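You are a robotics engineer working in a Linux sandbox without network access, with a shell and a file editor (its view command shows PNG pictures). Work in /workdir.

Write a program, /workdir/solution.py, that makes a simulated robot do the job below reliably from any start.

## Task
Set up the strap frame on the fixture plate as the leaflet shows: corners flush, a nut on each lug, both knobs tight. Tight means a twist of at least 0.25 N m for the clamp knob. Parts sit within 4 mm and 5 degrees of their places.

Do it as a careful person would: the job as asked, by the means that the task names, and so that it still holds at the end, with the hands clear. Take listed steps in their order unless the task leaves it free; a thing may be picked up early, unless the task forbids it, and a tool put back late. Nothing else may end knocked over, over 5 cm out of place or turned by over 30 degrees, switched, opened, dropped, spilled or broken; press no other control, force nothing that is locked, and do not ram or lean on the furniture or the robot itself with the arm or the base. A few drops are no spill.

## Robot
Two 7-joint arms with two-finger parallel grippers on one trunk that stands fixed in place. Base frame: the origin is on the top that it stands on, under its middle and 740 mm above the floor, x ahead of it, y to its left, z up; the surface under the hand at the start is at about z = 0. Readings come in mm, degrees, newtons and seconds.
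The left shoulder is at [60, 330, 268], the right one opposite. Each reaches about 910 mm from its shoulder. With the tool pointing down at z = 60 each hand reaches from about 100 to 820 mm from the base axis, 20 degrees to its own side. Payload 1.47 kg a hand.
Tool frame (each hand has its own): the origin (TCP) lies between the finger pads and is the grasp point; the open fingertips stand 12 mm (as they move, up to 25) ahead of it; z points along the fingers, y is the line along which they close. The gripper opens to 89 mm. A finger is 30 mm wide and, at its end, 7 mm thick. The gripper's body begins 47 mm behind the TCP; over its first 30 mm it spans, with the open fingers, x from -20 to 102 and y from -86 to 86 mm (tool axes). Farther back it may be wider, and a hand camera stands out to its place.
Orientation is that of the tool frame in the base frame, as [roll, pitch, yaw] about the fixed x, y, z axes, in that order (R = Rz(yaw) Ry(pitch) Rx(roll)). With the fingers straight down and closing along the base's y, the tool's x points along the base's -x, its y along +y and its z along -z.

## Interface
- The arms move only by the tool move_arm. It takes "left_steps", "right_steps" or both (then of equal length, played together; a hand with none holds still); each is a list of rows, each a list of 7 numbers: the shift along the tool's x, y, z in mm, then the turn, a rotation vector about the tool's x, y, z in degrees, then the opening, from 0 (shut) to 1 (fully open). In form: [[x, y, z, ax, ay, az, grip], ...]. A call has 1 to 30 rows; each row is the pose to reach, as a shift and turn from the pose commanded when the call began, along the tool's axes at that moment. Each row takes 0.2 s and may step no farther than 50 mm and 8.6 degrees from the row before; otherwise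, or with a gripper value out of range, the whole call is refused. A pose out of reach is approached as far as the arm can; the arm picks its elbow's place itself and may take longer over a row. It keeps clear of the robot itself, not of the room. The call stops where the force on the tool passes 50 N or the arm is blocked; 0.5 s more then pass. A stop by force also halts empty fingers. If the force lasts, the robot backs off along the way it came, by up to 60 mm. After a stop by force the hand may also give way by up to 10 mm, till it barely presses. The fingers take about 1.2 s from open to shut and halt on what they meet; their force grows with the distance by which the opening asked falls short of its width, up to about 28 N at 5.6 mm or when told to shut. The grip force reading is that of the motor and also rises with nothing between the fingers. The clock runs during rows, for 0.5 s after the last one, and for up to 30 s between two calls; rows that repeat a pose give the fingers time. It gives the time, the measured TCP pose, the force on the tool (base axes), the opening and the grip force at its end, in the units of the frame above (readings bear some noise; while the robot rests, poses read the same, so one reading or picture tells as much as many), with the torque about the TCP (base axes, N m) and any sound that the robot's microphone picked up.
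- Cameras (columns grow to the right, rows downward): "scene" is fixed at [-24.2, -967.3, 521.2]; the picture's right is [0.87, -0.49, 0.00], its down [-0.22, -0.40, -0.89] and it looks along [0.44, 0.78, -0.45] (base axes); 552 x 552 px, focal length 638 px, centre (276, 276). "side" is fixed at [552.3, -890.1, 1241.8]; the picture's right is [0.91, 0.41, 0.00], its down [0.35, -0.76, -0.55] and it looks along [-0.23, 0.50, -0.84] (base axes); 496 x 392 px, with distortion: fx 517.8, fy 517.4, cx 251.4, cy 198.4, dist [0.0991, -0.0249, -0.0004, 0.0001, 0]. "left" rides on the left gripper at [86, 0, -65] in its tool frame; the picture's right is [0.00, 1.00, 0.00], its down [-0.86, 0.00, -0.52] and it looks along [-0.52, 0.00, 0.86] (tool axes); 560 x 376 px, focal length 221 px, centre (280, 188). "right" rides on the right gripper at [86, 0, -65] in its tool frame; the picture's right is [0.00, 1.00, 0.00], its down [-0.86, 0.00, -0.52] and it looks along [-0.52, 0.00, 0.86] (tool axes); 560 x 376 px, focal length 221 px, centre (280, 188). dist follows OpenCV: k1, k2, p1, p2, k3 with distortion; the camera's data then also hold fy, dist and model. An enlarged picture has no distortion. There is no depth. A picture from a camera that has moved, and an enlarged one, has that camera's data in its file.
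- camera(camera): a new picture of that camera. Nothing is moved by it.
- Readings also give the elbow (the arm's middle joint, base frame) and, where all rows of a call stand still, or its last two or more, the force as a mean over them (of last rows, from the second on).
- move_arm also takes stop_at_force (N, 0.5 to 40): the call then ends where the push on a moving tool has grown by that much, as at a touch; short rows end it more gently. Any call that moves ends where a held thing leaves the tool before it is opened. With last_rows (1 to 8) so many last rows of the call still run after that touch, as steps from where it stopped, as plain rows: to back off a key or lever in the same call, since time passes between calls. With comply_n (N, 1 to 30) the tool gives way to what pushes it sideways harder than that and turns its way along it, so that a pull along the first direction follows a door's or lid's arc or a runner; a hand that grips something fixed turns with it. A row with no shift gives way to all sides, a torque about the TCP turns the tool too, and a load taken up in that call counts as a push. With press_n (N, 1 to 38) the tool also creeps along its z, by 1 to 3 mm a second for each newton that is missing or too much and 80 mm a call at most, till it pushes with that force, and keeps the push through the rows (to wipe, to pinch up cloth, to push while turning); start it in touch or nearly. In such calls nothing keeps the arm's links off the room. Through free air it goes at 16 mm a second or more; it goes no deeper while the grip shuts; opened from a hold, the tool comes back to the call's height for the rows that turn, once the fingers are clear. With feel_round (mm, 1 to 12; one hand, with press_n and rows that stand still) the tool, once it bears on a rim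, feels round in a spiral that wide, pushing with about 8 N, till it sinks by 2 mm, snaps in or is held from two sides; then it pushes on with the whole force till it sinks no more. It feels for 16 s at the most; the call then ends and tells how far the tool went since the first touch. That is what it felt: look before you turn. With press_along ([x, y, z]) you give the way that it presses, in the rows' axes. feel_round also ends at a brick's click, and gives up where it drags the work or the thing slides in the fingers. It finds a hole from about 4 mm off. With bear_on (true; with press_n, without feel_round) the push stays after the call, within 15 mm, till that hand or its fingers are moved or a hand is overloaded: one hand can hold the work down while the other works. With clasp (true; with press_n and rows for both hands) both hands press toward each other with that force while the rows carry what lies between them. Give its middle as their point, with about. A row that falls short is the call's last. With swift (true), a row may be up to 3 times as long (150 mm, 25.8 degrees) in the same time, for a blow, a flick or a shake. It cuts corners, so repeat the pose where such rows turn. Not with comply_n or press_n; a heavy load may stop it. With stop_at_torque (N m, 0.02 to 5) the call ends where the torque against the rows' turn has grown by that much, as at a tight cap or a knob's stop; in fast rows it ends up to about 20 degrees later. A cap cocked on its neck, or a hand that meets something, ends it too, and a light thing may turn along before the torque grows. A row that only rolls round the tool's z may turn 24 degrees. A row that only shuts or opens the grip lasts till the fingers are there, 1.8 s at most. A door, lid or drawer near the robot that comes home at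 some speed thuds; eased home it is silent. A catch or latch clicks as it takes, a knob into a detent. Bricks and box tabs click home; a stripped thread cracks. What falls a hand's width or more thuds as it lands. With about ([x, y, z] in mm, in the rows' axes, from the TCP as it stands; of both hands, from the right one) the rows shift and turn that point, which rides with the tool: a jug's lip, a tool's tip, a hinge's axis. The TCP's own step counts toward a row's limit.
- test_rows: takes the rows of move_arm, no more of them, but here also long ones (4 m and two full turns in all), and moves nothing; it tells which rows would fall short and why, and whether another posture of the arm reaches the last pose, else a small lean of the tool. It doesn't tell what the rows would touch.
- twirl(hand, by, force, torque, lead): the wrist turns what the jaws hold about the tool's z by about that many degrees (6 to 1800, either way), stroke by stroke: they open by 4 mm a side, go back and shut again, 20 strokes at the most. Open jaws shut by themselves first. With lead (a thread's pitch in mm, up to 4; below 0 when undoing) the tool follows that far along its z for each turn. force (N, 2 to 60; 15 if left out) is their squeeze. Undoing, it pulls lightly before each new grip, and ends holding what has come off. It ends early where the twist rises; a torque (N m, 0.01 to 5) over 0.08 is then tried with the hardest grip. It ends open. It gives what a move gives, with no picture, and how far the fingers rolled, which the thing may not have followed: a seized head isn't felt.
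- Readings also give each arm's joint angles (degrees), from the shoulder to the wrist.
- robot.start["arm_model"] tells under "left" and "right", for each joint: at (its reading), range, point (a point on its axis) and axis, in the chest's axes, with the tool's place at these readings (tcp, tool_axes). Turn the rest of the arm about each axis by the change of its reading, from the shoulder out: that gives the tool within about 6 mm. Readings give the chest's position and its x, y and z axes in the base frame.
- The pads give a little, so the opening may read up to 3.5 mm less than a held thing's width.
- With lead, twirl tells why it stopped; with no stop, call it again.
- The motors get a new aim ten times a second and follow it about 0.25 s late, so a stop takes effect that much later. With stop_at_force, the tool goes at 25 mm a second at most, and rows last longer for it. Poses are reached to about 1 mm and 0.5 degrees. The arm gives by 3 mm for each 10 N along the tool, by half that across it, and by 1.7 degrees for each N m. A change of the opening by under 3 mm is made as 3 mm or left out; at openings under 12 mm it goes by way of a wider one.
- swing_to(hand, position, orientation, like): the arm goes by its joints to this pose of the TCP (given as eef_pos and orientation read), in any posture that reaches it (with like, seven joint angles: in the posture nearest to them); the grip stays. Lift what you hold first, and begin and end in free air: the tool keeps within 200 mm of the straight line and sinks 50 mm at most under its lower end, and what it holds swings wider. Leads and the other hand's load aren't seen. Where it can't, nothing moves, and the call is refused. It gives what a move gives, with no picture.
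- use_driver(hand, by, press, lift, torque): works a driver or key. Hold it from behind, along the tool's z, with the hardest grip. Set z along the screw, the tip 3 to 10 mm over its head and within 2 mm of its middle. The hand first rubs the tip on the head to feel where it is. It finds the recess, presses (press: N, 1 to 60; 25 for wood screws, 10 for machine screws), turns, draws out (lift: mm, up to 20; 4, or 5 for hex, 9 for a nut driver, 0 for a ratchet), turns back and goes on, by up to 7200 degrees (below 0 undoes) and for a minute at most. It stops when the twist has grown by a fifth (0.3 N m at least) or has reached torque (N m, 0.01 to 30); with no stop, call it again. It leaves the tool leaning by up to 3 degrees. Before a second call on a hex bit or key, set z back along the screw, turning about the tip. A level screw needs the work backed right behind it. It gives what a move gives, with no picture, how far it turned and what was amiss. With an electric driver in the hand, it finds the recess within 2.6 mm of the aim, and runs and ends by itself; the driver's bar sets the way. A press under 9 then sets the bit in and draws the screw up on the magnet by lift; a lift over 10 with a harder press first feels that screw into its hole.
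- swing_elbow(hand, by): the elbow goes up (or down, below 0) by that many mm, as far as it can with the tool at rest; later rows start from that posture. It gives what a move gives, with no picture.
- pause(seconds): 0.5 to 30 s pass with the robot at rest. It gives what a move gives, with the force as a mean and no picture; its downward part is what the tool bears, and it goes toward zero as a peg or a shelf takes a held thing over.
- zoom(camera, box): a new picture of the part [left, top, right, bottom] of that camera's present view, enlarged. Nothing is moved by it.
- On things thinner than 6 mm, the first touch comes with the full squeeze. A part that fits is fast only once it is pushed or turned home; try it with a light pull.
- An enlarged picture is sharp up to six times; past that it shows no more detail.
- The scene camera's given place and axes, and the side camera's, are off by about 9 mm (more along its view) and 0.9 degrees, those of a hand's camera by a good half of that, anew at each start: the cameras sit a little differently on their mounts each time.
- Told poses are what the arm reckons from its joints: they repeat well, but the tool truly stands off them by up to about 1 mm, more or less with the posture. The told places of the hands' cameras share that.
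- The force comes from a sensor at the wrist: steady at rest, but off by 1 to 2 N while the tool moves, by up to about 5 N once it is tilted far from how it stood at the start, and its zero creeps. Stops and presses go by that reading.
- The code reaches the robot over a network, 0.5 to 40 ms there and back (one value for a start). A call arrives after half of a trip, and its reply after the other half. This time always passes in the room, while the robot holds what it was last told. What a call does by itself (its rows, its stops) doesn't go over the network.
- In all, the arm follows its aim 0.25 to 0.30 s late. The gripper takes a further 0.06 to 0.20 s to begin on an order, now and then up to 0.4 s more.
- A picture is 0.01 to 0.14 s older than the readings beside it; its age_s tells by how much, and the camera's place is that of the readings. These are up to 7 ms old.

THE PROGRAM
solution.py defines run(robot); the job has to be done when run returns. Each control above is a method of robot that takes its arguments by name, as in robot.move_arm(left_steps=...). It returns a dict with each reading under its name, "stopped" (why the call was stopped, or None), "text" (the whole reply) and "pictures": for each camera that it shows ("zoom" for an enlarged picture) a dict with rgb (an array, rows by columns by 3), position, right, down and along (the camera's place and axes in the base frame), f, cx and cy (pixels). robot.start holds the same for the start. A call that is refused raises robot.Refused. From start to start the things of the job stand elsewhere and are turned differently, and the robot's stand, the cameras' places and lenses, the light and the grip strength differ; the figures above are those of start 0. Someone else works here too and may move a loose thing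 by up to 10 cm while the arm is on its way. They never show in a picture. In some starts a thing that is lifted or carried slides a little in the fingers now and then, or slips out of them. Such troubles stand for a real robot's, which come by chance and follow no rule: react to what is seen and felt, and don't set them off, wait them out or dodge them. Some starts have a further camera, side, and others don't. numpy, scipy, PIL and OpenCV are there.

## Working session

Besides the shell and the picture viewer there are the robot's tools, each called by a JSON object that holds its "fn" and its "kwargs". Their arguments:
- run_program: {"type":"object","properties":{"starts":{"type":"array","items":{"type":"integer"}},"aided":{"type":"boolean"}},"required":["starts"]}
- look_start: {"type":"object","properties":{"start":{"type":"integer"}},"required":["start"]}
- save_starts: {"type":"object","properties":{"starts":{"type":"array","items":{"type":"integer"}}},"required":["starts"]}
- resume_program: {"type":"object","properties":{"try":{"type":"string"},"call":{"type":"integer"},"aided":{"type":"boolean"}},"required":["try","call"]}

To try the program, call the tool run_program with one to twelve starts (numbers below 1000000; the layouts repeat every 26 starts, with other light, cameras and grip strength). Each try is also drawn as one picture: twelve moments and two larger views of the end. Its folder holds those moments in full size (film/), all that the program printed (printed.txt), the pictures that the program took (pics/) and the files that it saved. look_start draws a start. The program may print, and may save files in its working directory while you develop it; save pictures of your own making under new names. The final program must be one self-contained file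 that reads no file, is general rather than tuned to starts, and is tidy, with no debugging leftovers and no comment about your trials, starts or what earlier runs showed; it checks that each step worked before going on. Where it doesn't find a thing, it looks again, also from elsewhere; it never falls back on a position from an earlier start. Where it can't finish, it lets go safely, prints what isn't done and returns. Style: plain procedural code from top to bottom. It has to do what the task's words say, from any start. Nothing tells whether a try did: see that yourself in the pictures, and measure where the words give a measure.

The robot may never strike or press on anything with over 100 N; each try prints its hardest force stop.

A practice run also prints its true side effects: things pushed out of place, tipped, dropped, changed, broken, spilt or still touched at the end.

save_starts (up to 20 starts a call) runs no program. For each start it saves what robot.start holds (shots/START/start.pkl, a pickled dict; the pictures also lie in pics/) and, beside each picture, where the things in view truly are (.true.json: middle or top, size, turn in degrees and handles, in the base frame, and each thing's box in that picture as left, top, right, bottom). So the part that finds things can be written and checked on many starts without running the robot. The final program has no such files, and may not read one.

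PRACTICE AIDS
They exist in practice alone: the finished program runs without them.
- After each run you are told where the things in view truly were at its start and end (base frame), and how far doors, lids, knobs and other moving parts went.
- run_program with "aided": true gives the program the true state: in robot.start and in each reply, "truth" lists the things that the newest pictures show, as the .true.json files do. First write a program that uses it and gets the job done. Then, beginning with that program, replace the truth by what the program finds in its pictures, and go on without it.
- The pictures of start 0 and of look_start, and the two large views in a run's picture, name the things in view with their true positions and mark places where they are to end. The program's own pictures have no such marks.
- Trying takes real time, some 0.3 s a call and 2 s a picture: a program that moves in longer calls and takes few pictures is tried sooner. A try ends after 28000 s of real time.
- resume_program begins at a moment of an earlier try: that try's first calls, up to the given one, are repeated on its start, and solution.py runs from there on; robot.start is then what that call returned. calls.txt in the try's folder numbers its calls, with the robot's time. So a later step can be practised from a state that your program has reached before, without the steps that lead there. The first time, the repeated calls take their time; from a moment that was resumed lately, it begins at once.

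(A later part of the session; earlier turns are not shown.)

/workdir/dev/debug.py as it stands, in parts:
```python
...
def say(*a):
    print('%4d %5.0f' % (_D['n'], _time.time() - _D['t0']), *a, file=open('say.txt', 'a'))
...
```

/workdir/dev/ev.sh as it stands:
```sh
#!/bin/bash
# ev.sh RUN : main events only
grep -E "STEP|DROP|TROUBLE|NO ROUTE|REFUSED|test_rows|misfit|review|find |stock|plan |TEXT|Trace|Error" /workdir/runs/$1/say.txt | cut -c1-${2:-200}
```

```bash
cd /workdir; dev/ev.sh 019_start4 150 | grep -v -E "TEXT" | awk '{$1=$1};1' | cut -c1-150 | head -120
```

```text
103 229 stock 3 rack 0.88 [291.8 -120.6 0.0|y0.1 L0.0]; rail 0.48 [411.2 -134.8 0.0|y0.3 L0.0]; bar 0.88 [410.1 483.7 0.0|y-192.7 L0.0]; bar 0.86 [
103 229 STEP 0 stop pin [75. 75.] 4
103 229 plan stop pin [304.0 -314.3 0.0|y-1.3 L0.0] 0s left cost 1.3 w25 pick [304.0 -314.3 42.2|y-256.3 L0.0] -> [406.4 254.9 6.1|y-195.0 L0.0] to
125 263 DROPS [1, 7, 12, 14, 15, 17, 19]
138 275 misfit stop pin 0.82 [0.4 0.2 0.7] 0.0
138 275 STEP 1 stop pin [ 75. -75.] 15
138 275 plan stop pin [277.1 -256.5 -0.0|y-6.0 L0.0] 0s left cost 0.8 w25 pick [277.1 -256.5 42.2|y-246.0 L0.0] -> [406.3 104.9 6.1|y-210.0 L0.0] t
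151 289 DROP stop pin [324.2 276.1 155.0|y-172.9 L0.0]
153 291 TROUBLE the stop pin has slipped out of the fingers
182 319 find stop pin 4 ['0.61 [331.3 244.9 30.6|y-30.8 L89.9]'] 19
182 319 STEP 1 stop pin [ 75. -75.] 21
211 349 find stop pin 4 ['0.51 [331.3 244.9 30.5|y-197.5 L89.7]'] 22
211 354 plan stop pin [331.3 244.8 30.6|y-30.8 L89.9] 4s left cost 6.9 w25 pick [370.3 221.2 48.9|y-211.2 L30.1] -> [406.3 104.9 6.1|y-105.0 L0.0]
236 384 misfit stop pin 0.96 [-0.4 0.1 1.6] 0.0
236 384 STEP 2 stop pin [-75. 75.] 33
236 385 plan stop pin [197.4 -153.6 0.0|y6.0 L0.0] 2s right cost 2.7 w25 pick [198.3 -152.4 42.2|y-129.0 L6.0] -> [256.4 255.0 6.1|y-105.0 L0.0] to
274 422 misfit stop pin 0.84 [-0.1 0.4 0.6] 0.0
274 422 STEP 3 stop pin [-75. -75.] 44
274 422 plan stop pin [161.0 113.7 0.0|y8.3 L0.0] 0s right cost 0.4 w25 pick [161.0 113.7 42.2|y-96.7 L0.0] -> [256.3 105.0 6.1|y-120.0 L0.0] tool
298 441 misfit stop pin 0.80 [0.3 0.3 0.5] 0.0
298 441 STEP 4 locating pin [ 25. 125.] 55
298 441 plan locating pin [192.0 -212.2 0.0|y-0.5 L0.0] 0s left cost 1.9 w8 pick [193.6 -212.2 46.9|y-180.5 L6.0] -> [356.4 304.9 4.1|y-180.0 L0.0]
336 479 misfit locating pin 0.86 [ 0.2 -0.3 1.1] 0.0
336 479 STEP 5 locating pin [ -25. -125.] 66
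336 479 plan locating pin [561.7 -196.0 0.0|y-0.7 L0.0] 0s right cost 0.7 w8 pick [561.7 -196.0 47.0|y-165.7 L0.0] -> [306.3 54.9 4.1|y-120.0 L0.0]
370 507 misfit locating pin 0.85 [0.4 0.4 0.5] 0.0
370 507 STEP 6 long tube [50. 0.] 77
370 507 plan long tube [272.0 470.5 0.0|y88.3 L0.0] 0s left cost 1.7 w25 pick [272.0 470.5 30.7|y-91.7 L0.0] -> [381.4 179.9 18.1|y90.0 L0.0] tool
388 524 TROUBLE the long tube has slipped out of the fingers
417 554 find long tube 4 ['0.59 [249.8 470.4 0.0|y-88.3 L0.0]'] 81
417 554 STEP 6 long tube [50. 0.] 82
417 554 plan long tube [249.8 470.4 0.0|y-88.3 L0.0] 0s left cost 2.3 w25 pick [249.8 472.3 30.6|y-88.3 L6.0] -> [381.4 179.9 18.1|y90.0 L0.0] tool
445 584 misfit long tube 0.80 [ 0.5 0.3 -0. ] 0.3
445 584 STEP 7 long tube [-50. 0.] 94
476 614 find long tube 4 ['0.55 [164.8 489.9 0.0|y-233.1 L0.0]'] 95
476 619 plan long tube [164.8 489.9 0.0|y-233.1 L0.0] 4s left cost 5.2 w25 pick [163.1 492.2 31.2|y-53.1 L24.0] -> [281.4 179.9 18.1|y90.0 L0.0] to
491 641 DROP long tube [411.4 171.9 155.0|y-235.4 L24.0]
493 643 TROUBLE the long tube has slipped out of the fingers
522 673 find long tube 4 ['0.45 [354.0 197.5 23.2|y-87.2 L13.0]'] 99
551 700 review long tube 0.09 [ 1.2 0.1 -0. ] 0.5
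551 700 STEP 6 long tube [50. 0.] 103
551 719 plan long tube [354.0 197.5 23.2|y-87.2 L13.0] 19s None 104
551 735 plan long tube [382.1 180.8 18.4|y-269.6 L0.1] 16s None 105
551 735 TROUBLE there is no way to grip the long tube
580 780 find long tube 4 [] 106
580 780 STEP 6 long tube [50. 0.] 107
647 914 stock 108 rack 0.88 [291.8 -120.6 0.0|y0.1 L0.0]; rail 0.48 [411.2 -134.8 0.0|y0.3 L0.0]; bar 0.81 [470.4 383.1 0.0|y8.5 L0.0]; bar 0.75 [4
685 962 find long tube 4 ['0.48 [356.9 196.8 18.3|y-267.1 L0.0]'] 109
685 962 plan long tube [356.9 196.8 18.1|y-87.1 L0.0] 0s left cost 0.8 w25 pick [356.9 196.8 48.8|y-267.1 L0.0] -> [381.4 179.9 18.1|y90.0 L0.0] to
696 977 TROUBLE the long tube has slipped out of the fingers
725 1003 find long tube 4 ['0.47 [353.9 194.6 19.0|y-87.1 L1.6]'] 113
725 1003 STEP 6 long tube [50. 0.] 114
754 1036 find long tube 4 ['0.50 [353.2 194.3 19.2|y-87.3 L1.4]'] 115
754 1036 plan long tube [353.2 194.3 19.0|y-87.4 L1.6] 0s left cost 1.0 w25 pick [354.1 194.2 49.7|y-267.4 L1.6] -> [381.4 179.9 18.1|y90.0 L0.0] to
783 1067 misfit long tube 0.70 [ 0.9 -0.1 -0. ] 0.2
783 1067 STEP 7 long tube [-50. 0.] 127
783 1082 plan long tube [-11.1 -275.5 0.0|y42.8 L0.0] 15s None 128
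783 1100 plan long tube [-11.1 -275.5 0.0|y42.8 L0.0] 18s left cost 10.6 w25 pick [61.2 -208.4 31.3|y-137.2 L36.0] -> [200.0 630.0 0.0|y-120.0 L0.0]
806 1130 STEP 7 long tube [-50. 0.] 134
806 1130 plan long tube [199.7 630.2 0.0|y-120.0 L0.0] 0s left cost 1.5 w25 pick [199.7 630.2 30.7|y-120.0 L0.0] -> [281.4 179.9 18.1|y90.0 L0.0] to
836 1158 misfit long tube 0.79 [ 1.9 -0.5 0. ] 0.3
836 1158 STEP 7 long tube [-50. 0.] 146
836 1158 plan long tube [283.0 180.5 18.0|y-269.8 L0.1] 0s right cost 1.3 w25 pick [283.0 180.5 48.8|y-89.8 L0.1] -> [283.0 180.5 18.0|y-89.8 L0.1]
865 1186 misfit long tube 0.84 [ 1.2 -0.1 0. ] 0.4
865 1186 STEP 8 short tube [ 0. 91.2] 154
865 1187 plan short tube [472.4 557.6 -0.0|y-184.9 L0.0] 0s left cost 2.0 w25 pick [472.4 557.6 30.7|y-184.9 L0.0] -> [331.4 271.1 18.1|y-180.0 L0.0
917 1242 TROUBLE the short tube does not go into its place
957 1276 review long tube 0.81 [ 1.2 -0.3 0. ] 0.3
957 1276 review long tube 0.56 [0.4 0.1 0. ] 0.1
957 1276 STEP 8 short tube [ 0. 91.2] 178
957 1276 plan short tube [145.0 -25.5 0.2|y-270.0 L0.3] 0s left cost 1.8 w25 pick [145.1 -25.6 30.9|y-270.0 L0.3] -> [331.4 271.1 18.1|y-180.0 L0.0]
994 1316 misfit short tube 0.81 [0. 0.6 0. ] 0.1
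994 1316 STEP 9 short tube [ 0. -91.2] 194
994 1317 plan short tube [380.8 682.9 0.0|y79.7 L0.0] 0s left cost 1.1 w25 pick [380.8 682.9 30.7|y-100.3 L0.0] -> [331.3 88.7 18.1|y-180.0 L0.0] to
1021 1345 misfit short tube 0.82 [-0.1 -0.3 0. ] 0.1
1021 1345 STEP 10 lug [ 25. 125.] 206
1021 1346 plan lug [411.4 -52.4 15.0|y-179.8 L0.0] 0s left cost 1.8 w58 pick [411.4 -52.4 35.2|y-269.8 L0.0] -> [356.4 304.9 18.1|y-180.0 L0.0] tool
1047 1377 misfit lug 0.91 [-0.1 -0.8 0. ] 0.2
1047 1377 STEP 11 lug [ -25. -125.] 217
1085 1407 find lug 4 ['0.86 [411.7 -114.8 15.0|y-179.9 L0.0]'] 218
1085 1407 plan lug [411.7 -114.8 15.0|y-179.9 L0.0] 0s right cost 1.0 w58 pick [411.7 -114.8 35.2|y-89.9 L0.0] -> [306.3 54.9 18.1|y-0.0 L0.0] tool [
1115 1443 misfit lug 0.88 [-0.1 0.5 -0.5] 0.2
1115 1443 STEP 12 nut [ 25. 125.] 229
1115 1444 plan nut [355.6 -3.2 0.0|y23.8 L0.0] 1s None 230
1115 1446 plan nut [355.6 -3.2 0.0|y23.8 L0.0] 1s None 231
1115 1448 plan nut [353.7 4.0 8.5|y7.1 L90.0] 2s None 232
1115 1448 TROUBLE there is no way to grip the nut
1115 1448 STEP 12 nut [ 25. 125.] 233
1144 1474 find nut 4 ['0.64 [355.9 -3.6 9.0|y24.5 L0.0]'] 234
1144 1476 plan nut [355.9 -3.6 9.0|y24.5 L0.0] 1s left cost 2.3 w17 pick [355.9 -3.6 36.4|y-215.5 L0.0] -> [356.4 304.9 24.1|y-180.0 L0.0] tool [356.
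1166 1500 TROUBLE the fingers did not close on the nut
1196 1526 find nut 4 ['0.39 [355.9 3.2 10.7|y-250.8 L76.6]'] 238
1196 1526 STEP 12 nut [ 25. 125.] 239
1225 1557 find nut 4 ['0.63 [355.4 -2.1 9.0|y24.8 L0.0]'] 240
1225 1558 plan nut [354.9 -1.3 1.3|y25.2 L7.2] 1s None 241
1225 1559 plan nut [354.9 -1.3 1.3|y25.2 L7.2] 1s None 242
1225 1561 plan nut [355.6 -3.2 0.0|y23.8 L0.0] 1s None 243
1225 1561 TROUBLE there is no way to grip the nut
1225 1561 STEP 12 nut [ 25. 125.] 244
1254 1591 find nut 4 ['0.57 [355.5 -2.0 11.4|y22.7 L0.0]'] 245
1319 1663 stock 246 rack 0.88 [291.8 -120.6 0.0|y0.1 L0.0]; rail 0.48 [411.2 -134.8 0.0|y0.3 L0.0]; bar 0.84 [470.2 382.9 0.0|y8.6 L0.0]; bar 0.80 [4
1350 1697 find nut 4 ['0.90 [576.4 -49.1 0.0|y21.8 L0.0]'] 247
1350 1700 plan nut [576.4 -49.1 0.0|y21.8 L0.0] 2s left cost 3.4 w17 pick [576.4 -49.1 27.4|y21.8 L0.0] -> [356.4 304.9 24.1|y-180.0 L0.0] tool [356.
1372 1728 DROP nut [347.8 130.9 155.0|y-198.1 L0.0]
1374 1729 TROUBLE the nut has slipped out of the fingers
1403 1757 find nut 4 ['0.74 [351.4 176.6 18.2|y-259.0 L0.6]'] 251
1432 1782 review long tube 0.80 [ 1. -0.2 0. ] 0.1
1432 1782 review lug 0.85 [ 0. -1. -0.1] 0.1
1432 1782 review short tube 0.63 [0.3 0.4 0. ] 0.1
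1432 1783 review short tube 0.64 [ 0.5 -0.3 -0. ] 0.1
1432 1783 review long tube 0.55 [ 0.8 0. -0. ] 0.2
1432 1783 review lug 0.78 [0.1 1.2 0.1] 0.1
1432 1783 STEP 12 nut [ 25. 125.] 263
1461 1812 find nut 4 ['0.70 [350.9 175.6 19.8|y-78.3 L3.4]'] 264
1461 1815 plan nut [350.9 176.4 18.2|y-257.6 L0.6] 3s left cost 3.0 w17 pick [342.4 178.8 45.6|y-197.6 L0.6] -> [356.4 304.9 24.1|y-240.0 L0.0] tool
1485 1846 misfit nut 0.67 [-0.2 -0.2 0.9] 0.4
1485 1846 STEP 13 nut [ -25. -125.] 277
1514 1865 find nut 4 ['0.73 [355.0 -2.1 -0.0|y25.5 L0.0]'] 278
1514 1865 plan nut [355.0 -2.1 9.0|y-154.3 L0.3] 0s None 279
1514 1866 plan nut [355.0 -2.1 9.0|y-154.3 L0.3] 0s None 280
```

```bash
cd /workdir; dev/ev.sh 019_start7 170 | grep -v -E "TEXT|STEP|misfit.* 0\.[6-9]|review.* 0\.[5-9]" | awk '{$1=$1};1' | sed -E 's/ -> .*//' | cut -c1-120 | awk '/plan /&&!/None/{next} {print}' | head -52; echo; dev/ev.sh 019_start9 170 | grep -v -E "TEXT|STEP|misfit.* 0\.[6-9]" | awk '{$1=$1};1' | sed -E 's/ -> .*//' | cut -c1-120 | awk '/plan /&&!/None/{next} {print}' | head -90
```

```text
101 181 stock 3 rack 0.84 [290.2 -318.8 0.0|y-180.0 L0.0]; rail 0.45 [409.8 -335.9 -0.0|y0.2 L0.0]; bar 0.91 [517.1 10.0
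114 207 DROPS [3, 6, 8, 12, 14, 16, 21]
196 295 DROP stop pin [253.0 -32.5 155.0|y-95.8 L0.0]
198 297 TROUBLE the stop pin has slipped out of the fingers
227 317 find stop pin 4 ['0.79 [253.1 -32.7 17.9|y-2.3 L0.0]'] 41
256 338 find stop pin 4 ['0.79 [253.1 -32.6 17.9|y-0.1 L0.0]'] 44
364 456 TROUBLE the fingers met something on their way down to the long tube
394 481 find long tube 4 ['0.67 [167.4 340.2 -0.0|y-265.0 L0.0]'] 81
414 509 DROP long tube [406.1 63.9 155.0|y-52.9 L0.0]
416 511 TROUBLE the long tube has slipped out of the fingers
454 557 find long tube 4 ['0.53 [348.0 56.7 17.9|y-234.2 L0.0]'] 86
483 601 find long tube 4 ['0.58 [347.1 56.1 17.9|y-54.8 L0.0]'] 89
536 677 test_rows left hand would fall short: row 2, 3, 4 (row 2: the arm would meet the robot's body; short by 10.0 mm 
536 677 TROUBLE the left arm does not reach there
541 696 test_rows left hand would fall short: row 2, 3, 4 (row 2: the arm would meet the robot's body; short by 14.0 mm 
541 696 TROUBLE the left arm does not reach there
570 746 TROUBLE the long tube has shifted in the fingers
627 790 find long tube 3 ['0.69 [160.1 160.3 0.0|y29.8 L0.0]'] 124
677 844 DROP short tube [378.1 -131.5 155.0|y-179.7 L0.0]
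679 846 TROUBLE the short tube has slipped out of the fingers
719 879 find short tube 4 ['0.70 [362.7 -268.8 0.0|y88.3 L0.0]'] 140
884 1054 DROP nut [281.5 -91.4 155.0|y-201.4 L0.0]
886 1055 TROUBLE the nut has slipped out of the fingers
915 1101 find nut 4 ['0.74 [278.5 -91.2 43.0|y-79.3 L0.9]'] 196
973 1161 find nut 4 ['0.75 [278.8 -91.0 42.9|y-79.6 L0.2]'] 209
1125 1347 DROP bar [422.3 80.5 155.0|y-184.4 L0.0]
1127 1349 TROUBLE the bar has slipped out of the fingers
1165 1382 find bar 4 ['0.76 [436.3 116.6 16.3|y-181.0 L15.5]'] 272
1223 1439 find bar 4 ['0.80 [436.5 116.2 16.5|y-0.5 L15.4]'] 291
1293 1520 DROP washer [347.1 -85.0 155.0|y-145.7 L0.0]
1295 1522 TROUBLE the washer has slipped out of the fingers
1324 1553 find washer 4 ['0.52 [337.7 -98.7 29.9|y-263.0 L81.2]'] 317
1382 1616 find washer 4 ['0.66 [338.0 -87.7 30.3|y-91.6 L89.3]'] 338
1382 1620 plan washer [338.0 -87.7 30.3|y-91.6 L89.3] 4s None 339
1382 1670 plan washer [338.0 -87.7 30.3|y-91.6 L89.3] 49s None 340
1382 1670 TROUBLE there is no way to grip the washer
1411 1719 find washer 4 ['0.62 [336.5 -97.4 30.2|y-267.0 L86.1]'] 342
1411 1723 plan washer [336.5 -97.4 30.2|y-267.0 L86.1] 3s None 343
1411 1770 plan washer [336.5 -97.4 30.2|y-267.0 L86.1] 47s None 344
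1411 1770 TROUBLE there is no way to grip the washer
1440 1817 find washer 4 ['0.63 [338.2 -87.7 31.8|y88.4 L88.6]'] 346
1440 1821 plan washer [338.2 -87.7 31.8|y88.4 L88.6] 4s None 347
1440 1871 plan washer [338.2 -87.7 31.8|y88.4 L88.6] 50s None 348
1440 1871 TROUBLE there is no way to grip the washer
1469 1916 find washer 4 ['0.54 [342.6 -88.0 31.3|y-88.6 L87.4]'] 350
1469 1921 plan washer [337.7 -92.4 31.8|y88.7 L88.6] 3s None 351
1469 1973 plan washer [337.7 -92.4 31.8|y88.7 L88.6] 52s None 352
1469 1973 TROUBLE there is no way to grip the washer
1526 2046 find washer 4 ['0.64 [338.2 -87.3 30.5|y-89.2 L88.4]'] 365
1526 2050 plan washer [338.2 -87.3 30.5|y-89.2 L88.4] 3s None 366
1526 2099 plan washer [338.2 -87.3 30.5|y-89.2 L88.4] 49s None 367
1526 2099 TROUBLE there is no way to grip the washer

105 223 stock 3 rack 0.89 [289.2 -170.4 0.0|y-180.1 L0.0]; rail 0.48 [409.3 -185.2 0.0|y-0.4 L0.0]; bar 0.90 [407.5 341.
116 247 DROPS [2, 4, 6, 11, 15, 17, 18]
190 316 DROP stop pin [379.0 204.3 155.0|y-119.6 L0.0]
192 318 TROUBLE the stop pin has slipped out of the fingers
232 358 find stop pin 4 ['0.72 [379.7 204.7 17.9|y0.5 L0.0]'] 30
261 394 find stop pin 4 ['0.76 [379.8 204.8 17.9|y25.4 L0.0]'] 33
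348 473 DROP locating pin [298.9 265.8 155.0|y-225.7 L0.0]
350 474 TROUBLE the locating pin has slipped out of the fingers
379 491 find locating pin 4 ['0.81 [295.8 266.8 17.9|y-1.7 L0.0]'] 59
408 512 find locating pin 4 ['0.76 [295.9 266.9 17.9|y-2.3 L0.0]'] 62
480 569 TROUBLE the long tube is not where it was
510 599 find long tube 4 ['0.48 [315.2 460.3 0.0|y-91.2 L0.0]'] 88
525 633 DROP long tube [321.4 187.7 155.0|y-233.6 L36.0]
527 635 TROUBLE the long tube has slipped out of the fingers
556 667 find long tube 4 ['0.67 [285.5 225.2 17.9|y78.7 L0.0]'] 93
585 708 find long tube 4 ['0.55 [285.4 225.0 17.9|y78.8 L0.0]'] 96
658 788 find long tube 4 ['0.58 [317.3 460.4 0.0|y-91.4 L0.0]'] 109
850 983 DROP lug [362.6 153.1 155.0|y-121.5 L0.0]
852 985 TROUBLE the lug has slipped out of the fingers
890 1019 find lug 4 ['0.65 [356.8 154.7 37.1|y-198.3 L33.1]'] 176
919 1041 review lug 0.87 [-0.2 0.3 -0.3] 0.2
919 1041 review short tube 0.71 [ 0.6 -0.4 0. ] 0.0
919 1042 review short tube 0.49 [ 0.4 0.2 -0. ] 0.0
919 1042 review long tube 0.67 [0.2 0.2 0. ] 0.1
919 1042 review long tube 0.86 [-1.1 0.5 0. ] 0.7
948 1073 find lug 4 ['0.61 [356.8 154.8 36.2|y-18.7 L32.1]'] 188
948 1107 plan lug [356.8 154.8 37.1|y-198.4 L33.1] 33s None 189
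998 1188 find lug 4 ['0.64 [431.9 560.6 0.0|y-150.0 L0.0]'] 196
1114 1330 find nut 4 ['0.78 [140.6 -63.5 0.0|y27.9 L0.0]'] 221
1170 1393 review lug 0.92 [-0.1 -0.3 -0.3] 0.1
1170 1393 review short tube 0.41 [1.5 4.2 0. ] 6.0
1170 1394 review short tube 0.60 [ 0.2 5.5 -0. ] 6.1
1170 1394 review nut 0.76 [ 0.5 -0.2 0.3] 1.4
1170 1394 review long tube 0.66 [ 0.3 -0.5 0. ] 0.1
1170 1395 review long tube 0.84 [-1.1 0.8 0. ] 0.7
1170 1395 review lug 0.90 [ 0. -0.1 -0.9] 0.6
1170 1395 review nut 0.80 [0.3 0.5 0.5] 0.0
1227 1468 DROP bar [357.8 220.8 155.0|y-193.2 L0.0]
1229 1470 TROUBLE the bar has slipped out of the fingers
1258 1503 find bar 4 ['0.73 [387.5 238.3 34.8|y-98.3 L87.9]'] 274
1287 1530 review bar 0.83 [0.3 0.2 0. ] 0.3
1287 1530 review lug 0.78 [-0.6 0.7 0.7] 0.7
1287 1530 review short tube 0.68 [-1.9 -6.1 0. ] 5.6
1287 1531 review short tube 0.63 [ 1.1 -0.4 -0. ] 0.2
1287 1531 review nut 0.60 [-0.3 0.4 0.3] 15.1
1287 1531 review long tube 0.66 [-0.8 -0.4 0. ] 0.7
1287 1532 review long tube 0.85 [-1.2 0.8 -0. ] 0.7
1287 1532 review lug 0.89 [-0.1 -0.5 -1.5] 0.5
1287 1532 review nut 0.79 [0.4 0.5 0.4] 0.4
1316 1646 TROUBLE the fingers met something on their way down to the short tube
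1346 1680 find short tube 4 ['0.54 [349.8 11.2 17.9|y-179.8 L0.0]'] 304
1375 1722 find short tube 4 ['0.53 [327.7 214.9 17.9|y-5.4 L0.0]'] 306
1385 1772 TROUBLE the fingers met something on their way down to the short tube
1415 1808 find short tube 4 ['0.55 [352.4 11.2 17.9|y-179.8 L0.0]'] 311
1444 1847 find short tube 4 ['0.54 [328.6 215.7 18.2|y-5.3 L2.3]'] 313
1454 1894 TROUBLE the fingers met something on their way down to the short tube
1484 1925 find short tube 4 ['0.60 [346.0 11.4 17.9|y-179.8 L0.0]'] 318
1513 1962 find short tube 4 ['0.37 [330.6 38.5 42.9|y-0.2 L0.0]'] 320
1578 2056 stock 321 rack 0.89 [289.2 -170.4 0.0|y-180.1 L0.0]; rail 0.48 [409.3 -185.2 0.0|y-0.4 L0.0]; bar 0.88 [399.6 
1580 2072 REFUSED swing_to it found no way there; nothing moved
1585 2076 REFUSED swing_to it found no way there; nothing moved
1585 2076 NO ROUTE right [236.4 151.0 138.8|y-249.3 L25.0]
1586 2076 REFUSED swing_to it found no way there; nothing moved
1591 2078 REFUSED swing_to it found no way there; nothing moved
1591 2078 NO ROUTE right [220.9 141.9 138.8|y-229.3 L25.0]
1619 2106 find short tube 4 ['0.50 [251.2 107.0 18.7|y-269.9 L10.9]'] 322
1619 2120 plan short tube [251.2 107.0 18.7|y-269.9 L10.9] 13s None 323
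1619 2137 plan short tube [251.2 107.0 18.7|y-269.9 L10.9] 17s None 324
1624 2156 TROUBLE the nut is not where it was
1653 2186 find nut 4 ['0.41 [297.9 196.4 41.7|y-193.4 L60.5]'] 327
1671 2241 TROUBLE the fingers met something on their way down to the nut
1701 2271 find nut 4 ['0.36 [298.7 191.1 47.4|y-89.8 L88.4]'] 332
1710 2315 TROUBLE the fingers met something on their way down to the nut
1740 2344 find nut 4 ['0.33 [292.1 217.7 47.7|y-6.5 L86.9]'] 337
1740 2356 plan short tube [251.2 107.0 18.7|y-269.9 L10.9] 12s None 339
1740 2368 plan short tube [251.2 107.0 18.7|y-269.9 L10.9] 12s None 340
1740 2368 TROUBLE there is no way to grip the short tube
1769 2411 find short tube 4 ['0.49 [252.1 105.9 19.9|y89.9 L9.6]'] 342
1769 2423 plan short tube [251.9 107.2 18.7|y89.9 L10.9] 12s None 343
1769 2435 plan short tube [251.9 107.2 18.7|y89.9 L10.9] 13s None 344
1769 2435 TROUBLE there is no way to grip the short tube
1798 2479 find short tube 4 ['0.51 [252.3 99.9 21.7|y89.9 L9.0]'] 346
1798 2491 plan short tube [251.9 106.4 18.7|y89.9 L10.9] 12s None 347
1798 2504 plan short tube [251.9 106.4 18.7|y89.9 L10.9] 12s None 348
1798 2504 TROUBLE there is no way to grip the short tube
1827 2547 find short tube 4 ['0.47 [252.1 127.1 18.6|y90.0 L9.0]'] 350
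1827 2559 plan short tube [252.0 106.6 18.7|y89.9 L10.9] 12s None 351
1827 2571 plan short tube [252.0 106.6 18.7|y89.9 L10.9] 12s None 352
1827 2571 TROUBLE there is no way to grip the short tube
1856 2616 find short tube 4 ['0.50 [252.3 100.9 21.7|y90.0 L8.7]'] 354
```

```bash
cd /workdir; awk '$1>=1020 && $1<=1170' runs/019_start9/say.txt | grep -v -E " err |swing" | awk '{$1=$1};1' | sed -E "s/stopped in row [0-9]+ \((left|right) hand\): /STOP /; s/\{'stop_at_force': ([0-9]+)\}/sf\1/" | cut -c1-200 | head -90
```

```text
1020 1218 move_ l [306. 2.3 77.2] F [ 0.7 0.4 -1. ] w 57.9 27.6 t1199 sf6
1021 1219 move_ l [306.5 3.8 78.1] F [ 1. 0.5 -1.1] w 57.9 27.9 t1199 sf6
1022 1220 move_ l [305.9 2.8 77.1] F [ 0.4 0.3 -1.3] w 57.9 27.3 t1200 sf6
1023 1224 move_ l [306.5 2.5 48.7] F [ 1. 0. -1.4] w 57.9 27.8 t1203 sf7
1024 1225 move_ l [305.4 4.5 49.1] F [ 0.7 0.1 -1.3] w 57.9 27.9 t1204 sf6
1025 1226 move_ l [306.6 4.1 48.6] F [ 0.7 0.1 -1.2] w 57.9 27.6 t1205 sf6
1026 1227 move_ l [306.4 4.2 48.6] F [ 0.8 0.5 -1.2] w 57.9 28.4 t1205 sf6
1027 1229 move_ l [306.8 4.6 39.8] F [0.5 1. 3.9] w 57.9 27.5 t1207 sf8
1028 1231 move_ l [306.6 4.6 39.8] F [ 0.4 -0.1 -0.1] w 71.7 0.1 t1209
1029 1231 move_ l [305.9 4.7 148. ] F [ 0.9 0.4 -0.4] w 71.7 0.1 t1210
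1030 1232 fit 205 plate_seen plate share 0.86 d [ 0.1 -0.4 -0.8] [-0. -0. -0.]
1031 1232 fit 206 <genexpr> lug share 0.87 d [ 0.4 0.2 -0.6] [ 0. 0. -0.3]
1031 1232 misfit lug 0.87 [ 0.4 0.2 -0.6] 0.3
1031 1232 STEP 12 nut [ 25. 125.] 207
1031 1234 plan nut [170.6 83.0 0.0|y-42.2 L0.0] 2s right cost 2.4 w17 pick [170.6 83.0 27.4|y-102.2 L0.0] -> [355.3 254.7 23.9|y-180.0 L0.0] tool [355.3 254.7 51.2|y-180.0 L0.0] open 31/24 hover 0.0
1032 1236 move_ l [305.8 4. 147.6] F [0.7 0.1 0.1] w 0.0 22.0 t1214
1046 1249 move_ r [170.4 83. 149.9] F [ 0. -0.1 -0.6] w 44.8 0.1 t1234
1047 1250 fit 208 sight nut share 0.77 d [-0.1 0.1 0. ] [ 0. 0. -0.6]
1047 1250 fit 209 sight nut share 0.15 d [11.8 -4.9 0. ] [ 0. 0. -3.3]
1048 1251 move_ r [170.5 83.4 52. ] F [-0.6 0.1 -0.5] w 44.8 0.0 t1236
1049 1251 fit 210 sight nut share 0.84 d [0.2 0.4 0. ] [0. 0. 0.2]
1050 1252 move_ r [170.2 83. 51.7] F [-0.5 -0.2 -0.7] w 30.7 0.1 t1236
1051 1253 move_ r [170.7 83.1 27.1] F [-0.3 0.4 -0.3] w 30.7 0.1 t1239 sf4
1052 1255 move_ r [170.7 83.2 27.2] F [-0.4 0.4 -0.3] w 16.6 27.5 t1240
1053 1257 move_ r [170.4 82.8 150. ] F [-0.7 0.1 -0.5] w 16.6 27.3 t1242
1057 1261 fit 211 plate_seen plate share 0.86 d [-0.1 0.2 0.5] [-0. 0.1 -0. ]
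1058 1262 fit 212 check_hold nut share 0.78 d [-0.1 -0.1 -0.6] [-0. -0. 0.]
1058 1262 fit 213 check_hold nut share 0.78 d [ 0.1 0. -0.1] [-0. 0. 0.]
1059 1263 move_ r [355.1 254.6 101.5] F [-0.4 -0.4 -0.1] w 16.6 28.2 t1247
1060 1263 fit 214 check_hold nut share 0.90 d [ 0. -0.4 -0.1] [-0. -0. 0.]
1060 1263 fit 215 check_hold nut share 0.90 d [-0. -0. 0.] [-0. -0.1 0. ]
1061 1266 move_ r [355.2 254.8 82.1] F [-0.3 0.1 -0.1] w 16.6 28.3 t1249 sf6
1062 1267 move_ r [354.6 253.8 82.3] F [-0.4 0. -0.3] w 16.6 28.0 t1250 sf6
1063 1268 move_ r [356.1 254.3 82.1] F [-0.3 0.5 -0.7] w 16.6 28.1 t1250 sf6
1064 1268 move_ r [354.8 255. 82.1] F [-0.3 0.3 -0.5] w 16.6 27.8 t1251 sf6
1065 1273 move_ r [354.7 254.9 59.4] F [ 0. 0.3 -0.7] w 16.6 27.9 t1254 sf7 STOP the force on the tool changed by as much as was asked; the commanded pose now lies on the row's line, as far along as t
1066 1290 move_ r [356.7 253.3 49.3] F [-0.3 -0.4 0. ] w 17.3 27.9 t1264 {'press_n': 14, 'feel_round': 4, 'press_along': [-0.0006630371699699141, -3.862965939827391e-05, 0.999999779444706]} STOP it sa
1066 1290 TEXT ["right joints allow a turn about the tool's z of: [130.0, -260.0]", 'the right tool went since the first touch: [1.4, -2.0, -1.5]', 'STOP it sank and bears again, or is held from two s
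1067 1292 move_ r [356.7 253.6 49.4] F [-0.4 0.2 -0.2] w 24.3 0.1 t1265
1068 1293 move_ r [358. 246.9 150.6] F [-0.2 -0.1 -0.6] w 24.3 0.0 t1267
1069 1294 fit 216 plate_seen plate share 0.84 d [ 0.4 -0.2 1.2] [-0. 0. 0.]
1070 1294 fit 217 <genexpr> nut share 0.67 d [ 0.3 -0.5 -1.1] [-0. -0. -0.4]
1070 1294 fit 218 <genexpr> nut share 0.68 d [ 0.3 -0.5 -1.1] [ 0. -0. -20.1]
1070 1294 fit 219 <genexpr> nut share 0.38 d [ 0. -0.5 -1.6] [-0. 0. 11.1]
1070 1294 misfit nut 0.68 [ 0.3 -0.5 -1.1] 0.1
1070 1294 STEP 13 nut [ -25. -125.] 220
1071 1295 move_ r [358. 246.7 149.3] F [-0.4 0.1 -1.1] w 0.0 20.5 t1268
1080 1303 move_ l [ 60.3 769.4 259.9] F [ 0.7 0.2 -0.4] w 0.0 21.7 t1280
1114 1330 find nut 4 ['0.78 [140.6 -63.5 0.0|y27.9 L0.0]'] 221
1114 1330 plan nut [140.6 -63.5 0.0|y27.9 L0.0] 0s left cost 1.5 w17 pick [140.6 -63.5 27.4|y87.9 L0.0] -> [305.2 4.7 23.9|y-180.0 L0.0] tool [305.2 4.7 51.2|y-180.0 L0.0] open 31/24 hover 0.0
1118 1335 move_ l [140.4 -63.8 150.2] F [ 0.6 0.1 -0.2] w 44.8 0.0 t1315
1119 1335 fit 222 sight nut share 0.80 d [-0. 0.3 0. ] [0. 0. 0.9]
1119 1335 fit 223 sight nut share 0.80 d [-0. 0. 0.] [0. 0. 0.]
1120 1336 move_ l [140.7 -63.3 52.6] F [ 0.9 -0.1 -0.2] w 44.8 0.1 t1316
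1121 1336 fit 224 sight nut share 0.73 d [0.2 0.3 0. ] [ 0. 0. -0.]
1122 1337 move_ l [140.7 -63. 52.5] F [ 0.8 0.1 -0.2] w 30.7 0.0 t1318
1123 1339 move_ l [141. -63.7 27.6] F [0.6 0.5 0. ] w 30.7 0.0 t1320 sf4
1124 1340 move_ l [141. -63.7 27.7] F [ 0.5 0.1 -0.2] w 16.6 28.3 t1322
1125 1342 move_ l [140.9 -62.1 150.1] F [ 0.4 -0.1 -0.7] w 16.6 27.5 t1323
1129 1346 fit 225 plate_seen plate share 0.83 d [ 0. -0.2 0. ] [ 0. -0.1 -0. ]
1130 1346 fit 226 check_hold nut share 0.73 d [-0.5 0.5 -0.4] [-0. -0. -0.]
1130 1346 fit 227 check_hold nut share 0.74 d [ 0.1 0. -0.1] [-0. -0. -0.]
1131 1347 move_ l [307. 5.2 101.4] F [ 0.6 -0.1 -0.2] w 16.6 27.5 t1328
1132 1348 fit 228 check_hold nut share 0.75 d [ 0.3 -0.1 -0.4] [-0.1 0. -0. ]
1132 1348 fit 229 check_hold nut share 0.75 d [ 0.3 0. -0.2] [-0. 0.2 -0. ]
1133 1350 move_ l [307. 4.7 83.3] F [ 0.7 0. -0.4] w 16.6 27.8 t1330 sf6
1134 1351 move_ l [305.7 5.2 82.9] F [ 0.7 0.3 -0.3] w 16.6 28.2 t1331 sf6
1135 1352 move_ l [306.7 5. 83.2] F [ 0.3 -0.1 -0.5] w 16.6 28.2 t1331 sf6
1136 1356 move_ l [306.6 4.6 59.9] F [ 0.5 0.2 -0.8] w 16.6 27.8 t1334 sf7 STOP the force on the tool changed by as much as was asked; the commanded pose now lies on the row's line, as far along as th
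1137 1369 move_ l [307. 6.7 51.5] F [ 0.6 -0.6 -0.6] w 16.6 27.9 t1342 {'press_n': 14, 'feel_round': 4, 'press_along': [-0.0011900685324754128, 0.0020226752006252628, 0.9999972462571686]} STOP it sank
1137 1369 TEXT ["left joints allow a turn about the tool's z of: [230.0, -130.0]", 'the left tool went since the first touch: [0.6, 2.1, -0.2]', 'STOP it sank and bears again, or is held from two side
1138 1371 move_ l [307.6 7.6 51.4] F [ 1. -0.1 -0.2] w 24.3 0.1 t1343
1139 1372 move_ l [307.2 10.2 150.2] F [ 0.6 -0.2 -0.3] w 24.3 0.1 t1345
1140 1372 fit 230 plate_seen plate share 0.84 d [ 0.2 0. -0.1] [ 0.1 -0.1 -0.1]
1141 1373 fit 231 <genexpr> nut share 0.69 d [0.4 0.4 0.3] [-0. 0. -0.7]
1141 1373 fit 232 <genexpr> nut share 0.37 d [ 0.1 0.4 -0.6] [ 0. 0. -8.5]
1141 1373 fit 233 <genexpr> nut share 0.68 d [0.5 0.5 0.3] [ 0. -0. 18.9]
1141 1373 misfit nut 0.69 [0.4 0.4 0.3] 0.7
1142 1374 move_ l [307.2 10. 150. ] F [ 0.3 0. -0.3] w 0.0 20.6 t1346
1170 1393 fit 234 plate_seen plate share 0.89 d [-0.1 0.1 0.1] [-0. 0.1 -0. ]
1170 1393 fit 235 <genexpr> lug share 0.92 d [-0.1 -0.3 -0.3] [ 0. -0. -0.1]
1170 1393 review lug 0.92 [-0.1 -0.3 -0.3] 0.1
1170 1393 fit 236 <genexpr> short tube share 0.41 d [ 1.5 4.2 -0. ] [-0. -0. -6.]
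1170 1393 fit 237 <genexpr> short tube share 0.36 d [ 0.2 -1.4 0. ] [0. 0. 1.3]
1170 1393 review short tube 0.41 [1.5 4.2 0. ] 6.0
1170 1393 fit 238 <genexpr> short tube share 0.60 d [ 0.2 5.5 -0. ] [ 0. -0. -6.1]
1170 1394 fit 239 <genexpr> short tube share 0.36 d [ 0.2 1.5 -0. ] [0. 0. 1.2]
1170 1394 review short tube 0.60 [ 0.2 5.5 -0. ] 6.1
1170 1394 fit 240 <genexpr> nut share 0.76 d [ 0.5 -0.3 0.2] [-0. 0. -0.]
1170 1394 fit 241 <genexpr> nut share 0.76 d [ 0.5 -0.2 0.3] [ -0. -0. -18.6]
```

```bash
cd /workdir; cat > dev/t_seat.py <<'E'
import sys,re,glob
for f in sorted(sum([glob.glob(f'/workdir/runs/{p}*/say.txt') for p in sys.argv[2:]],[])):
    L=open(f).read().split('\n'); kind=None
    for i,l in enumerate(L):
        m=re.search(r'plan (.*?) \[.*tool \[\S+ \S+ ([\d.]+)\|(\S+) (\S+)\]',l)
        if m: kind,z,ev=m.group(1),float(m.group(2)),[]
        if kind==sys.argv[1]:
            m=re.search(r'move_ \w \[ *(\S+) +(\S+) +([\d.]+) *\] F \[(.*?)\].*(stop_at_force\': [678]|feel_round)(.*)',l)
            if m and ('stopped' in l or float(m.group(3))-z<4): ev.append(('FR' if 'feel' in m.group(5) else 'S' if 'stopped' in l else '')+'%.1f'%(float(m.group(3))-z))
            if 'misfit' in l or 'TROUBLE' in l: print(f.split('/')[3],' '.join(ev),'|',l[11:70]); kind=None
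E
python dev/t_seat.py nut 017 019; python dev/t_seat.py washer 017 019; python dev/t_seat.py 'locating pin' 017 019 | grep -E "FR|S"; python dev/t_seat.py 'stop pin' 017 019 | grep -E "FR"
```

```text
017_start10  | TROUBLE the nut is not where it was
017_start10  | TROUBLE the nut is not where it was
017_start10  | TROUBLE the nut is not where it was
017_start10  | TROUBLE the nut is not where it was
017_start10  | TROUBLE the nut is not where it was
017_start10  | TROUBLE the nut is not where it was
017_start10  | TROUBLE the nut is not where it was
017_start10  | TROUBLE the nut is not where it was
017_start10  | TROUBLE the nut is not where it was
017_start10  | TROUBLE the nut is not where it was
017_start10  | TROUBLE the nut is not where it was
017_start12 FR-0.1 | misfit nut 0.65 [-0.1  0.2  1. ] 0.1
017_start12  | TROUBLE the nut is not where it was
017_start12  | TROUBLE the nut is not where it was
017_start12  | TROUBLE the nut is not where it was
017_start12  | TROUBLE the nut is not where it was
017_start12  | TROUBLE the nut is not where it was
017_start12  | TROUBLE the nut is not where it was
017_start12  | TROUBLE the nut is not where it was
017_start12  | TROUBLE the nut is not where it was
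017_start12  | TROUBLE the nut is not where it was
017_start3 FR0.1 FR0.4 FR0.4 | TROUBLE the nut does not go into its place
017_start3  | TROUBLE the left arm does not reach there
017_start3  | misfit nut 0.61 [ 0.  -0.5  0.8] 0.4
017_start3 FR0.2 | misfit nut 0.74 [-0.1 -0.8  1.3] 0.8
017_start5 FR-1.4 | misfit nut 0.68 [ 0.6  0.3 -0.1] 1.4
017_start5  | misfit nut 0.65 [ 0.4 -0.5  0.4] 0.3
017_start5 1.0 1.3 1.4 0.5 | misfit nut 0.68 [-0.2 -0.4  0.3] 0.3
017_start6  | misfit nut 0.72 [ 0.1 -0.4  0.6] 8.6
017_start6 1.5 0.6 | misfit nut 0.79 [ 0.3 -0.4  0.7] 0.0
017_start6 FR-0.8 | misfit nut 0.71 [-0.1 -0.2  1.2] 1.1
019_start4  | TROUBLE the fingers did not close on the nut
019_start4  | TROUBLE the nut has slipped out of the fingers
019_start4 S0.1 | misfit nut 0.67 [-0.2 -0.2  0.9] 0.4
019_start4 S8.4 FR-1.4 | misfit nut 0.62 [-0.2 -0.8  1.3] 0.2
019_start7  | TROUBLE the nut has slipped out of the fingers
019_start7 S-0.2 | misfit nut 0.88 [-0.4  0.   1.3] 0.1
019_start7 S9.1 FR-0.3 | misfit nut 0.72 [ 0.4 -0.1  1. ] 0.5
019_start8 S9.0 FR0.4 | misfit nut 0.62 [0.1 0.5 0.9] 0.3
019_start8 S8.8 FR-0.9 | misfit nut 0.69 [0.3 0.4 0.8] 0.3
019_start9 S8.2 FR-1.9 | misfit nut 0.68 [ 0.3 -0.5 -1.1] 0.1
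019_start9 S8.7 FR0.3 | misfit nut 0.69 [0.4 0.4 0.3] 0.7
019_start9  | TROUBLE the nut is not where it was
019_start9  | TROUBLE the fingers met something on their way down to the 
019_start9  | TROUBLE the fingers met something on their way down to the 
017_start3  | misfit washer 0.78 [ 0.   0.1 -0.1] 0.0
017_start3 FR2.6 | misfit washer 0.74 [-0.1 -0.4  0.2] 0.0
017_start5 FR2.0 | misfit washer 0.72 [-0.3  0.   0.5] 0.0
017_start5  | misfit washer 0.82 [0.2 0.2 0.1] 0.0
017_start6  | misfit washer 0.82 [-0.   0.3 -0.3] 0.0
017_start6  | misfit washer 0.87 [-0.1  0.2 -0.2] 0.0
019_start7  | TROUBLE the washer has slipped out of the fingers
019_start7 S13.3 FR7.5 | misfit washer 0.71 [ 0.2 -0.3  0.7] 0.0
019_start8  | TROUBLE the washer has slipped out of the fingers
019_start8 S11.1 FR1.8 | misfit washer 0.71 [ 0.4 -0.   0.5] 0.0
019_start8 0.3 | misfit washer 0.75 [0.6 0.2 0.3] 0.0
019_start11 S11.9 FR-0.8 | misfit locating pin 0.89 [ 0.1 -0.2  0.2] 0.0
019_start4 S11.9 FR-0.7 | misfit locating pin 0.86 [ 0.2 -0.3  1.1] 0.0
019_start7 S0.0 | misfit locating pin 0.80 [-0.   0.3  0.8] 0.0
019_start8 S-0.6 | misfit locating pin 0.86 [ 0.3 -0.   0.4] 0.0
019_start9 S0.3 | misfit locating pin 0.87 [0.3 0.  1.2] 0.0
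019_start9 S0.7 | misfit locating pin 0.87 [0.6 0.4 1.3] 0.0
017_start12 FR-0.1 | misfit stop pin 0.78 [-0.3  0.4  1.8] 0.0
017_start12 FR3.0 FR1.6 FR1.8 | TROUBLE the stop pin does not go into its place
017_start12 FR0.0 | misfit stop pin 0.84 [0.1 0.4 1. ] 0.0
017_start6 FR-1.7 | misfit stop pin 0.96 [0.1 0.2 0.2] 0.0
019_start11 S10.4 FR0.8 | misfit stop pin 0.71 [ 0.2 -0.2  0.7] 0.0
019_start7 S10.6 FR0.2 | misfit stop pin 0.82 [ 0.2 -0.2  1. ] 0.0
```

```bash
cd /workdir; cat > dev/span.sh <<'E'
#!/bin/bash
# span.sh RUN FROM TO [width]
awk -v a=$2 -v b=$3 '$1>=a && $1<=b' /workdir/runs/$1/say.txt | grep -v -E " err |swing" | awk '{$2="";$1=$1};1' | sed -E "s/stopped in row [0-9]+ \((left|right) hand\): /STOP /; s/\{'stop_at_force': ([0-9]+)\}/sf\1/; s/the force on the tool changed.*/touch/" | cut -c1-${4:-170}
E
chmod +x dev/span.sh; dev/span.sh 019_start7 345 365; echo; dev/span.sh 019_start7 528 572
```

```text
345  move_ r [ 306.5 -145.4 68.4] F [ 0. 0.1 -0.9] w 8.0 27.8 t401 sf6
346  move_ r [ 306.5 -144.5 50.8] F [0.6 0.2 0.3] w 8.0 28.1 t404 sf7 STOP touch
347  move_ r [ 305.4 -144.4 50.8] F [ 0.1 -0.1 -0.1] w 21.7 0.0 t405
348  move_ r [ 312.1 -143.4 149.9] F [-0.1 -0.1 -0.8] w 21.7 0.1 t407
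349  fit 75 plate_seen plate share 0.92 d [ 0.2 -0.1 -0. ] [-0. -0.1 -0. ]
350  fit 76 <genexpr> locating pin share 0.80 d [-0. 0.3 0.8] [ 0. -0. 0.9]
350  misfit locating pin 0.80 [-0. 0.3 0.8] 0.0
350  STEP 6 long tube [50. 0.] 77
350  plan long tube [167.3 340.1 0.0|y-264.8 L0.0] 10s left cost 10.0 w25 pick [163.7 380.1 40.2|y-84.8 L42.0] -> [380.3 -19.4 17.9|y-270.0 L0.0] tool [380.3 -59.6 58.1|y
351  move_ r [ 312. -143.4 149.9] F [-0.1 -0.2 -0.7] w 0.0 22.3 t418
359  move_ l [161. 412.7 150.1] F [-0.6 -1.4 0.2] w 45.2 0.0 t430
360  fit 78 sight long tube share 0.66 d [ 0.5 -0.7 0. ] [0. 0. 0.]
360  fit 79 sight long tube share 0.66 d [ 0. -0. 0.] [0. 0. 0.]
361  move_ l [162.7 390.9 96.2] F [-0.2 -1.3 0.1] w 45.2 0.1 t431
362  fit 80 sight long tube share 0.77 d [0.2 0.2 0. ] [ 0. 0. -0.]
363  move_ l [162.7 390.9 96.2] F [-0.2 -1.3 -0.1] w 39.1 0.0 t433
364  move_ l [163.6 386.6 74.6] F [-0.6 -1.5 0.2] w 39.1 0.0 t435 sf4
364  TROUBLE the fingers met something on their way down to the long tube
365  move_ l [163.7 386.6 76.5] F [-0.7 -1.2 0. ] w 39.1 0.2 t436

528  move_ l [380.2 -19.9 48.2] F [-0.3 0.1 -0.4] w 38.4 0.0 t635
529  move_ l [379.9 -19.9 149.8] F [-0.3 0.1 0.1] w 38.4 0.1 t636
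530  fit 106 plate_seen plate share 0.87 d [-0.1 0.2 -0.3] [ 0. -0. -0.]
531  fit 107 <genexpr> long tube share 0.75 d [ 0. -0.2 -0. ] [-0. 0. -0.1]
531  fit 108 <genexpr> long tube share 0.77 d [ 0.3 -0.2 -0. ] [-0. 0. 0.3]
531  misfit long tube 0.77 [ 0.3 -0.2 0. ] 0.3
531  STEP 7 long tube [-50. 0.] 109
531  plan long tube [167.4 340.2 -0.0|y-265.0 L0.0] 13s left cost 11.6 w25 pick [163.9 380.2 40.2|y-85.0 L42.0] -> [280.3 -19.4 17.9|y-90.0 L0.0] tool [280.3 20.8 58.1|y-
536  test_rows left hand would fall short: row 2, 3, 4 (row 2: the arm would meet the robot's body; short by 10.0 mm and 0.0 degrees; no clear posture reaches the last po
536  TROUBLE the left arm does not reach there
536  STEP 7 long tube [-50. 0.] 110
536  plan long tube [167.4 340.2 -0.0|y-265.0 L0.0] 10s left cost 11.6 w25 pick [171.0 300.1 40.2|y-265.0 L42.0] -> [280.3 -19.4 17.9|y-90.0 L0.0] tool [280.3 20.8 58.1|y
541  test_rows left hand would fall short: row 2, 3, 4 (row 2: the arm would meet the robot's body; short by 14.0 mm and 0.0 degrees; no clear posture reaches the last po
541  TROUBLE the left arm does not reach there
541  STEP 7 long tube [-50. 0.] 111
541  plan long tube [167.4 340.2 -0.0|y-265.0 L0.0] 15s right cost 12.8 w25 pick [172.2 285.7 42.3|y-265.0 L42.0] -> [280.3 -19.4 17.9|y-90.0 L0.0] tool [280.3 35.2 60.1|
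542  move_ l [173.8 267.4 149.8] F [ 0.6 1.7 -0.9] w 0.0 22.4 t680
556  move_ r [176.2 253.6 150.6] F [ 0.3 -0.2 -0.6] w 45.2 0.1 t701
557  fit 112 sight long tube share 0.70 d [ 0.4 1.7 -0. ] [0. 0. 0.2]
557  fit 113 sight long tube share 0.70 d [0. 0. 0.] [ 0. 0. -0.]
558  move_ r [173.3 287.4 66.9] F [-0.2 -0.8 -0.6] w 45.2 0.1 t702
559  fit 114 sight long tube share 0.71 d [ 0. -0.3 0. ] [0. 0. 0.]
560  move_ r [173.3 287.5 68. ] F [ 0. -0.5 -0.5] w 39.1 0.0 t704
561  move_ r [172.3 287.6 42.7] F [-0.1 -0.9 -0.5] w 39.1 0.0 t707 sf4
562  move_ r [172.4 287.6 42.8] F [ 0.2 -0.7 -0.4] w 24.9 28.0 t709
563  move_ r [176.3 255.2 149.4] F [-0.2 -0.7 -2.8] w 24.9 28.2 t710
569  fit 115 plate_seen plate share 0.91 d [ 0.3 -0.5 0.4] [0. 0. 0.1]
570  fit 116 check_hold long tube share 0.19 d [-2. -0.6 0.2] [ 0. 0. -0.2]
570  fit 117 check_hold long tube share 0.28 d [-1.1 -0.2 4.5] [-0.1 -3.5 -0.1]
570  TROUBLE the long tube has shifted in the fingers
```

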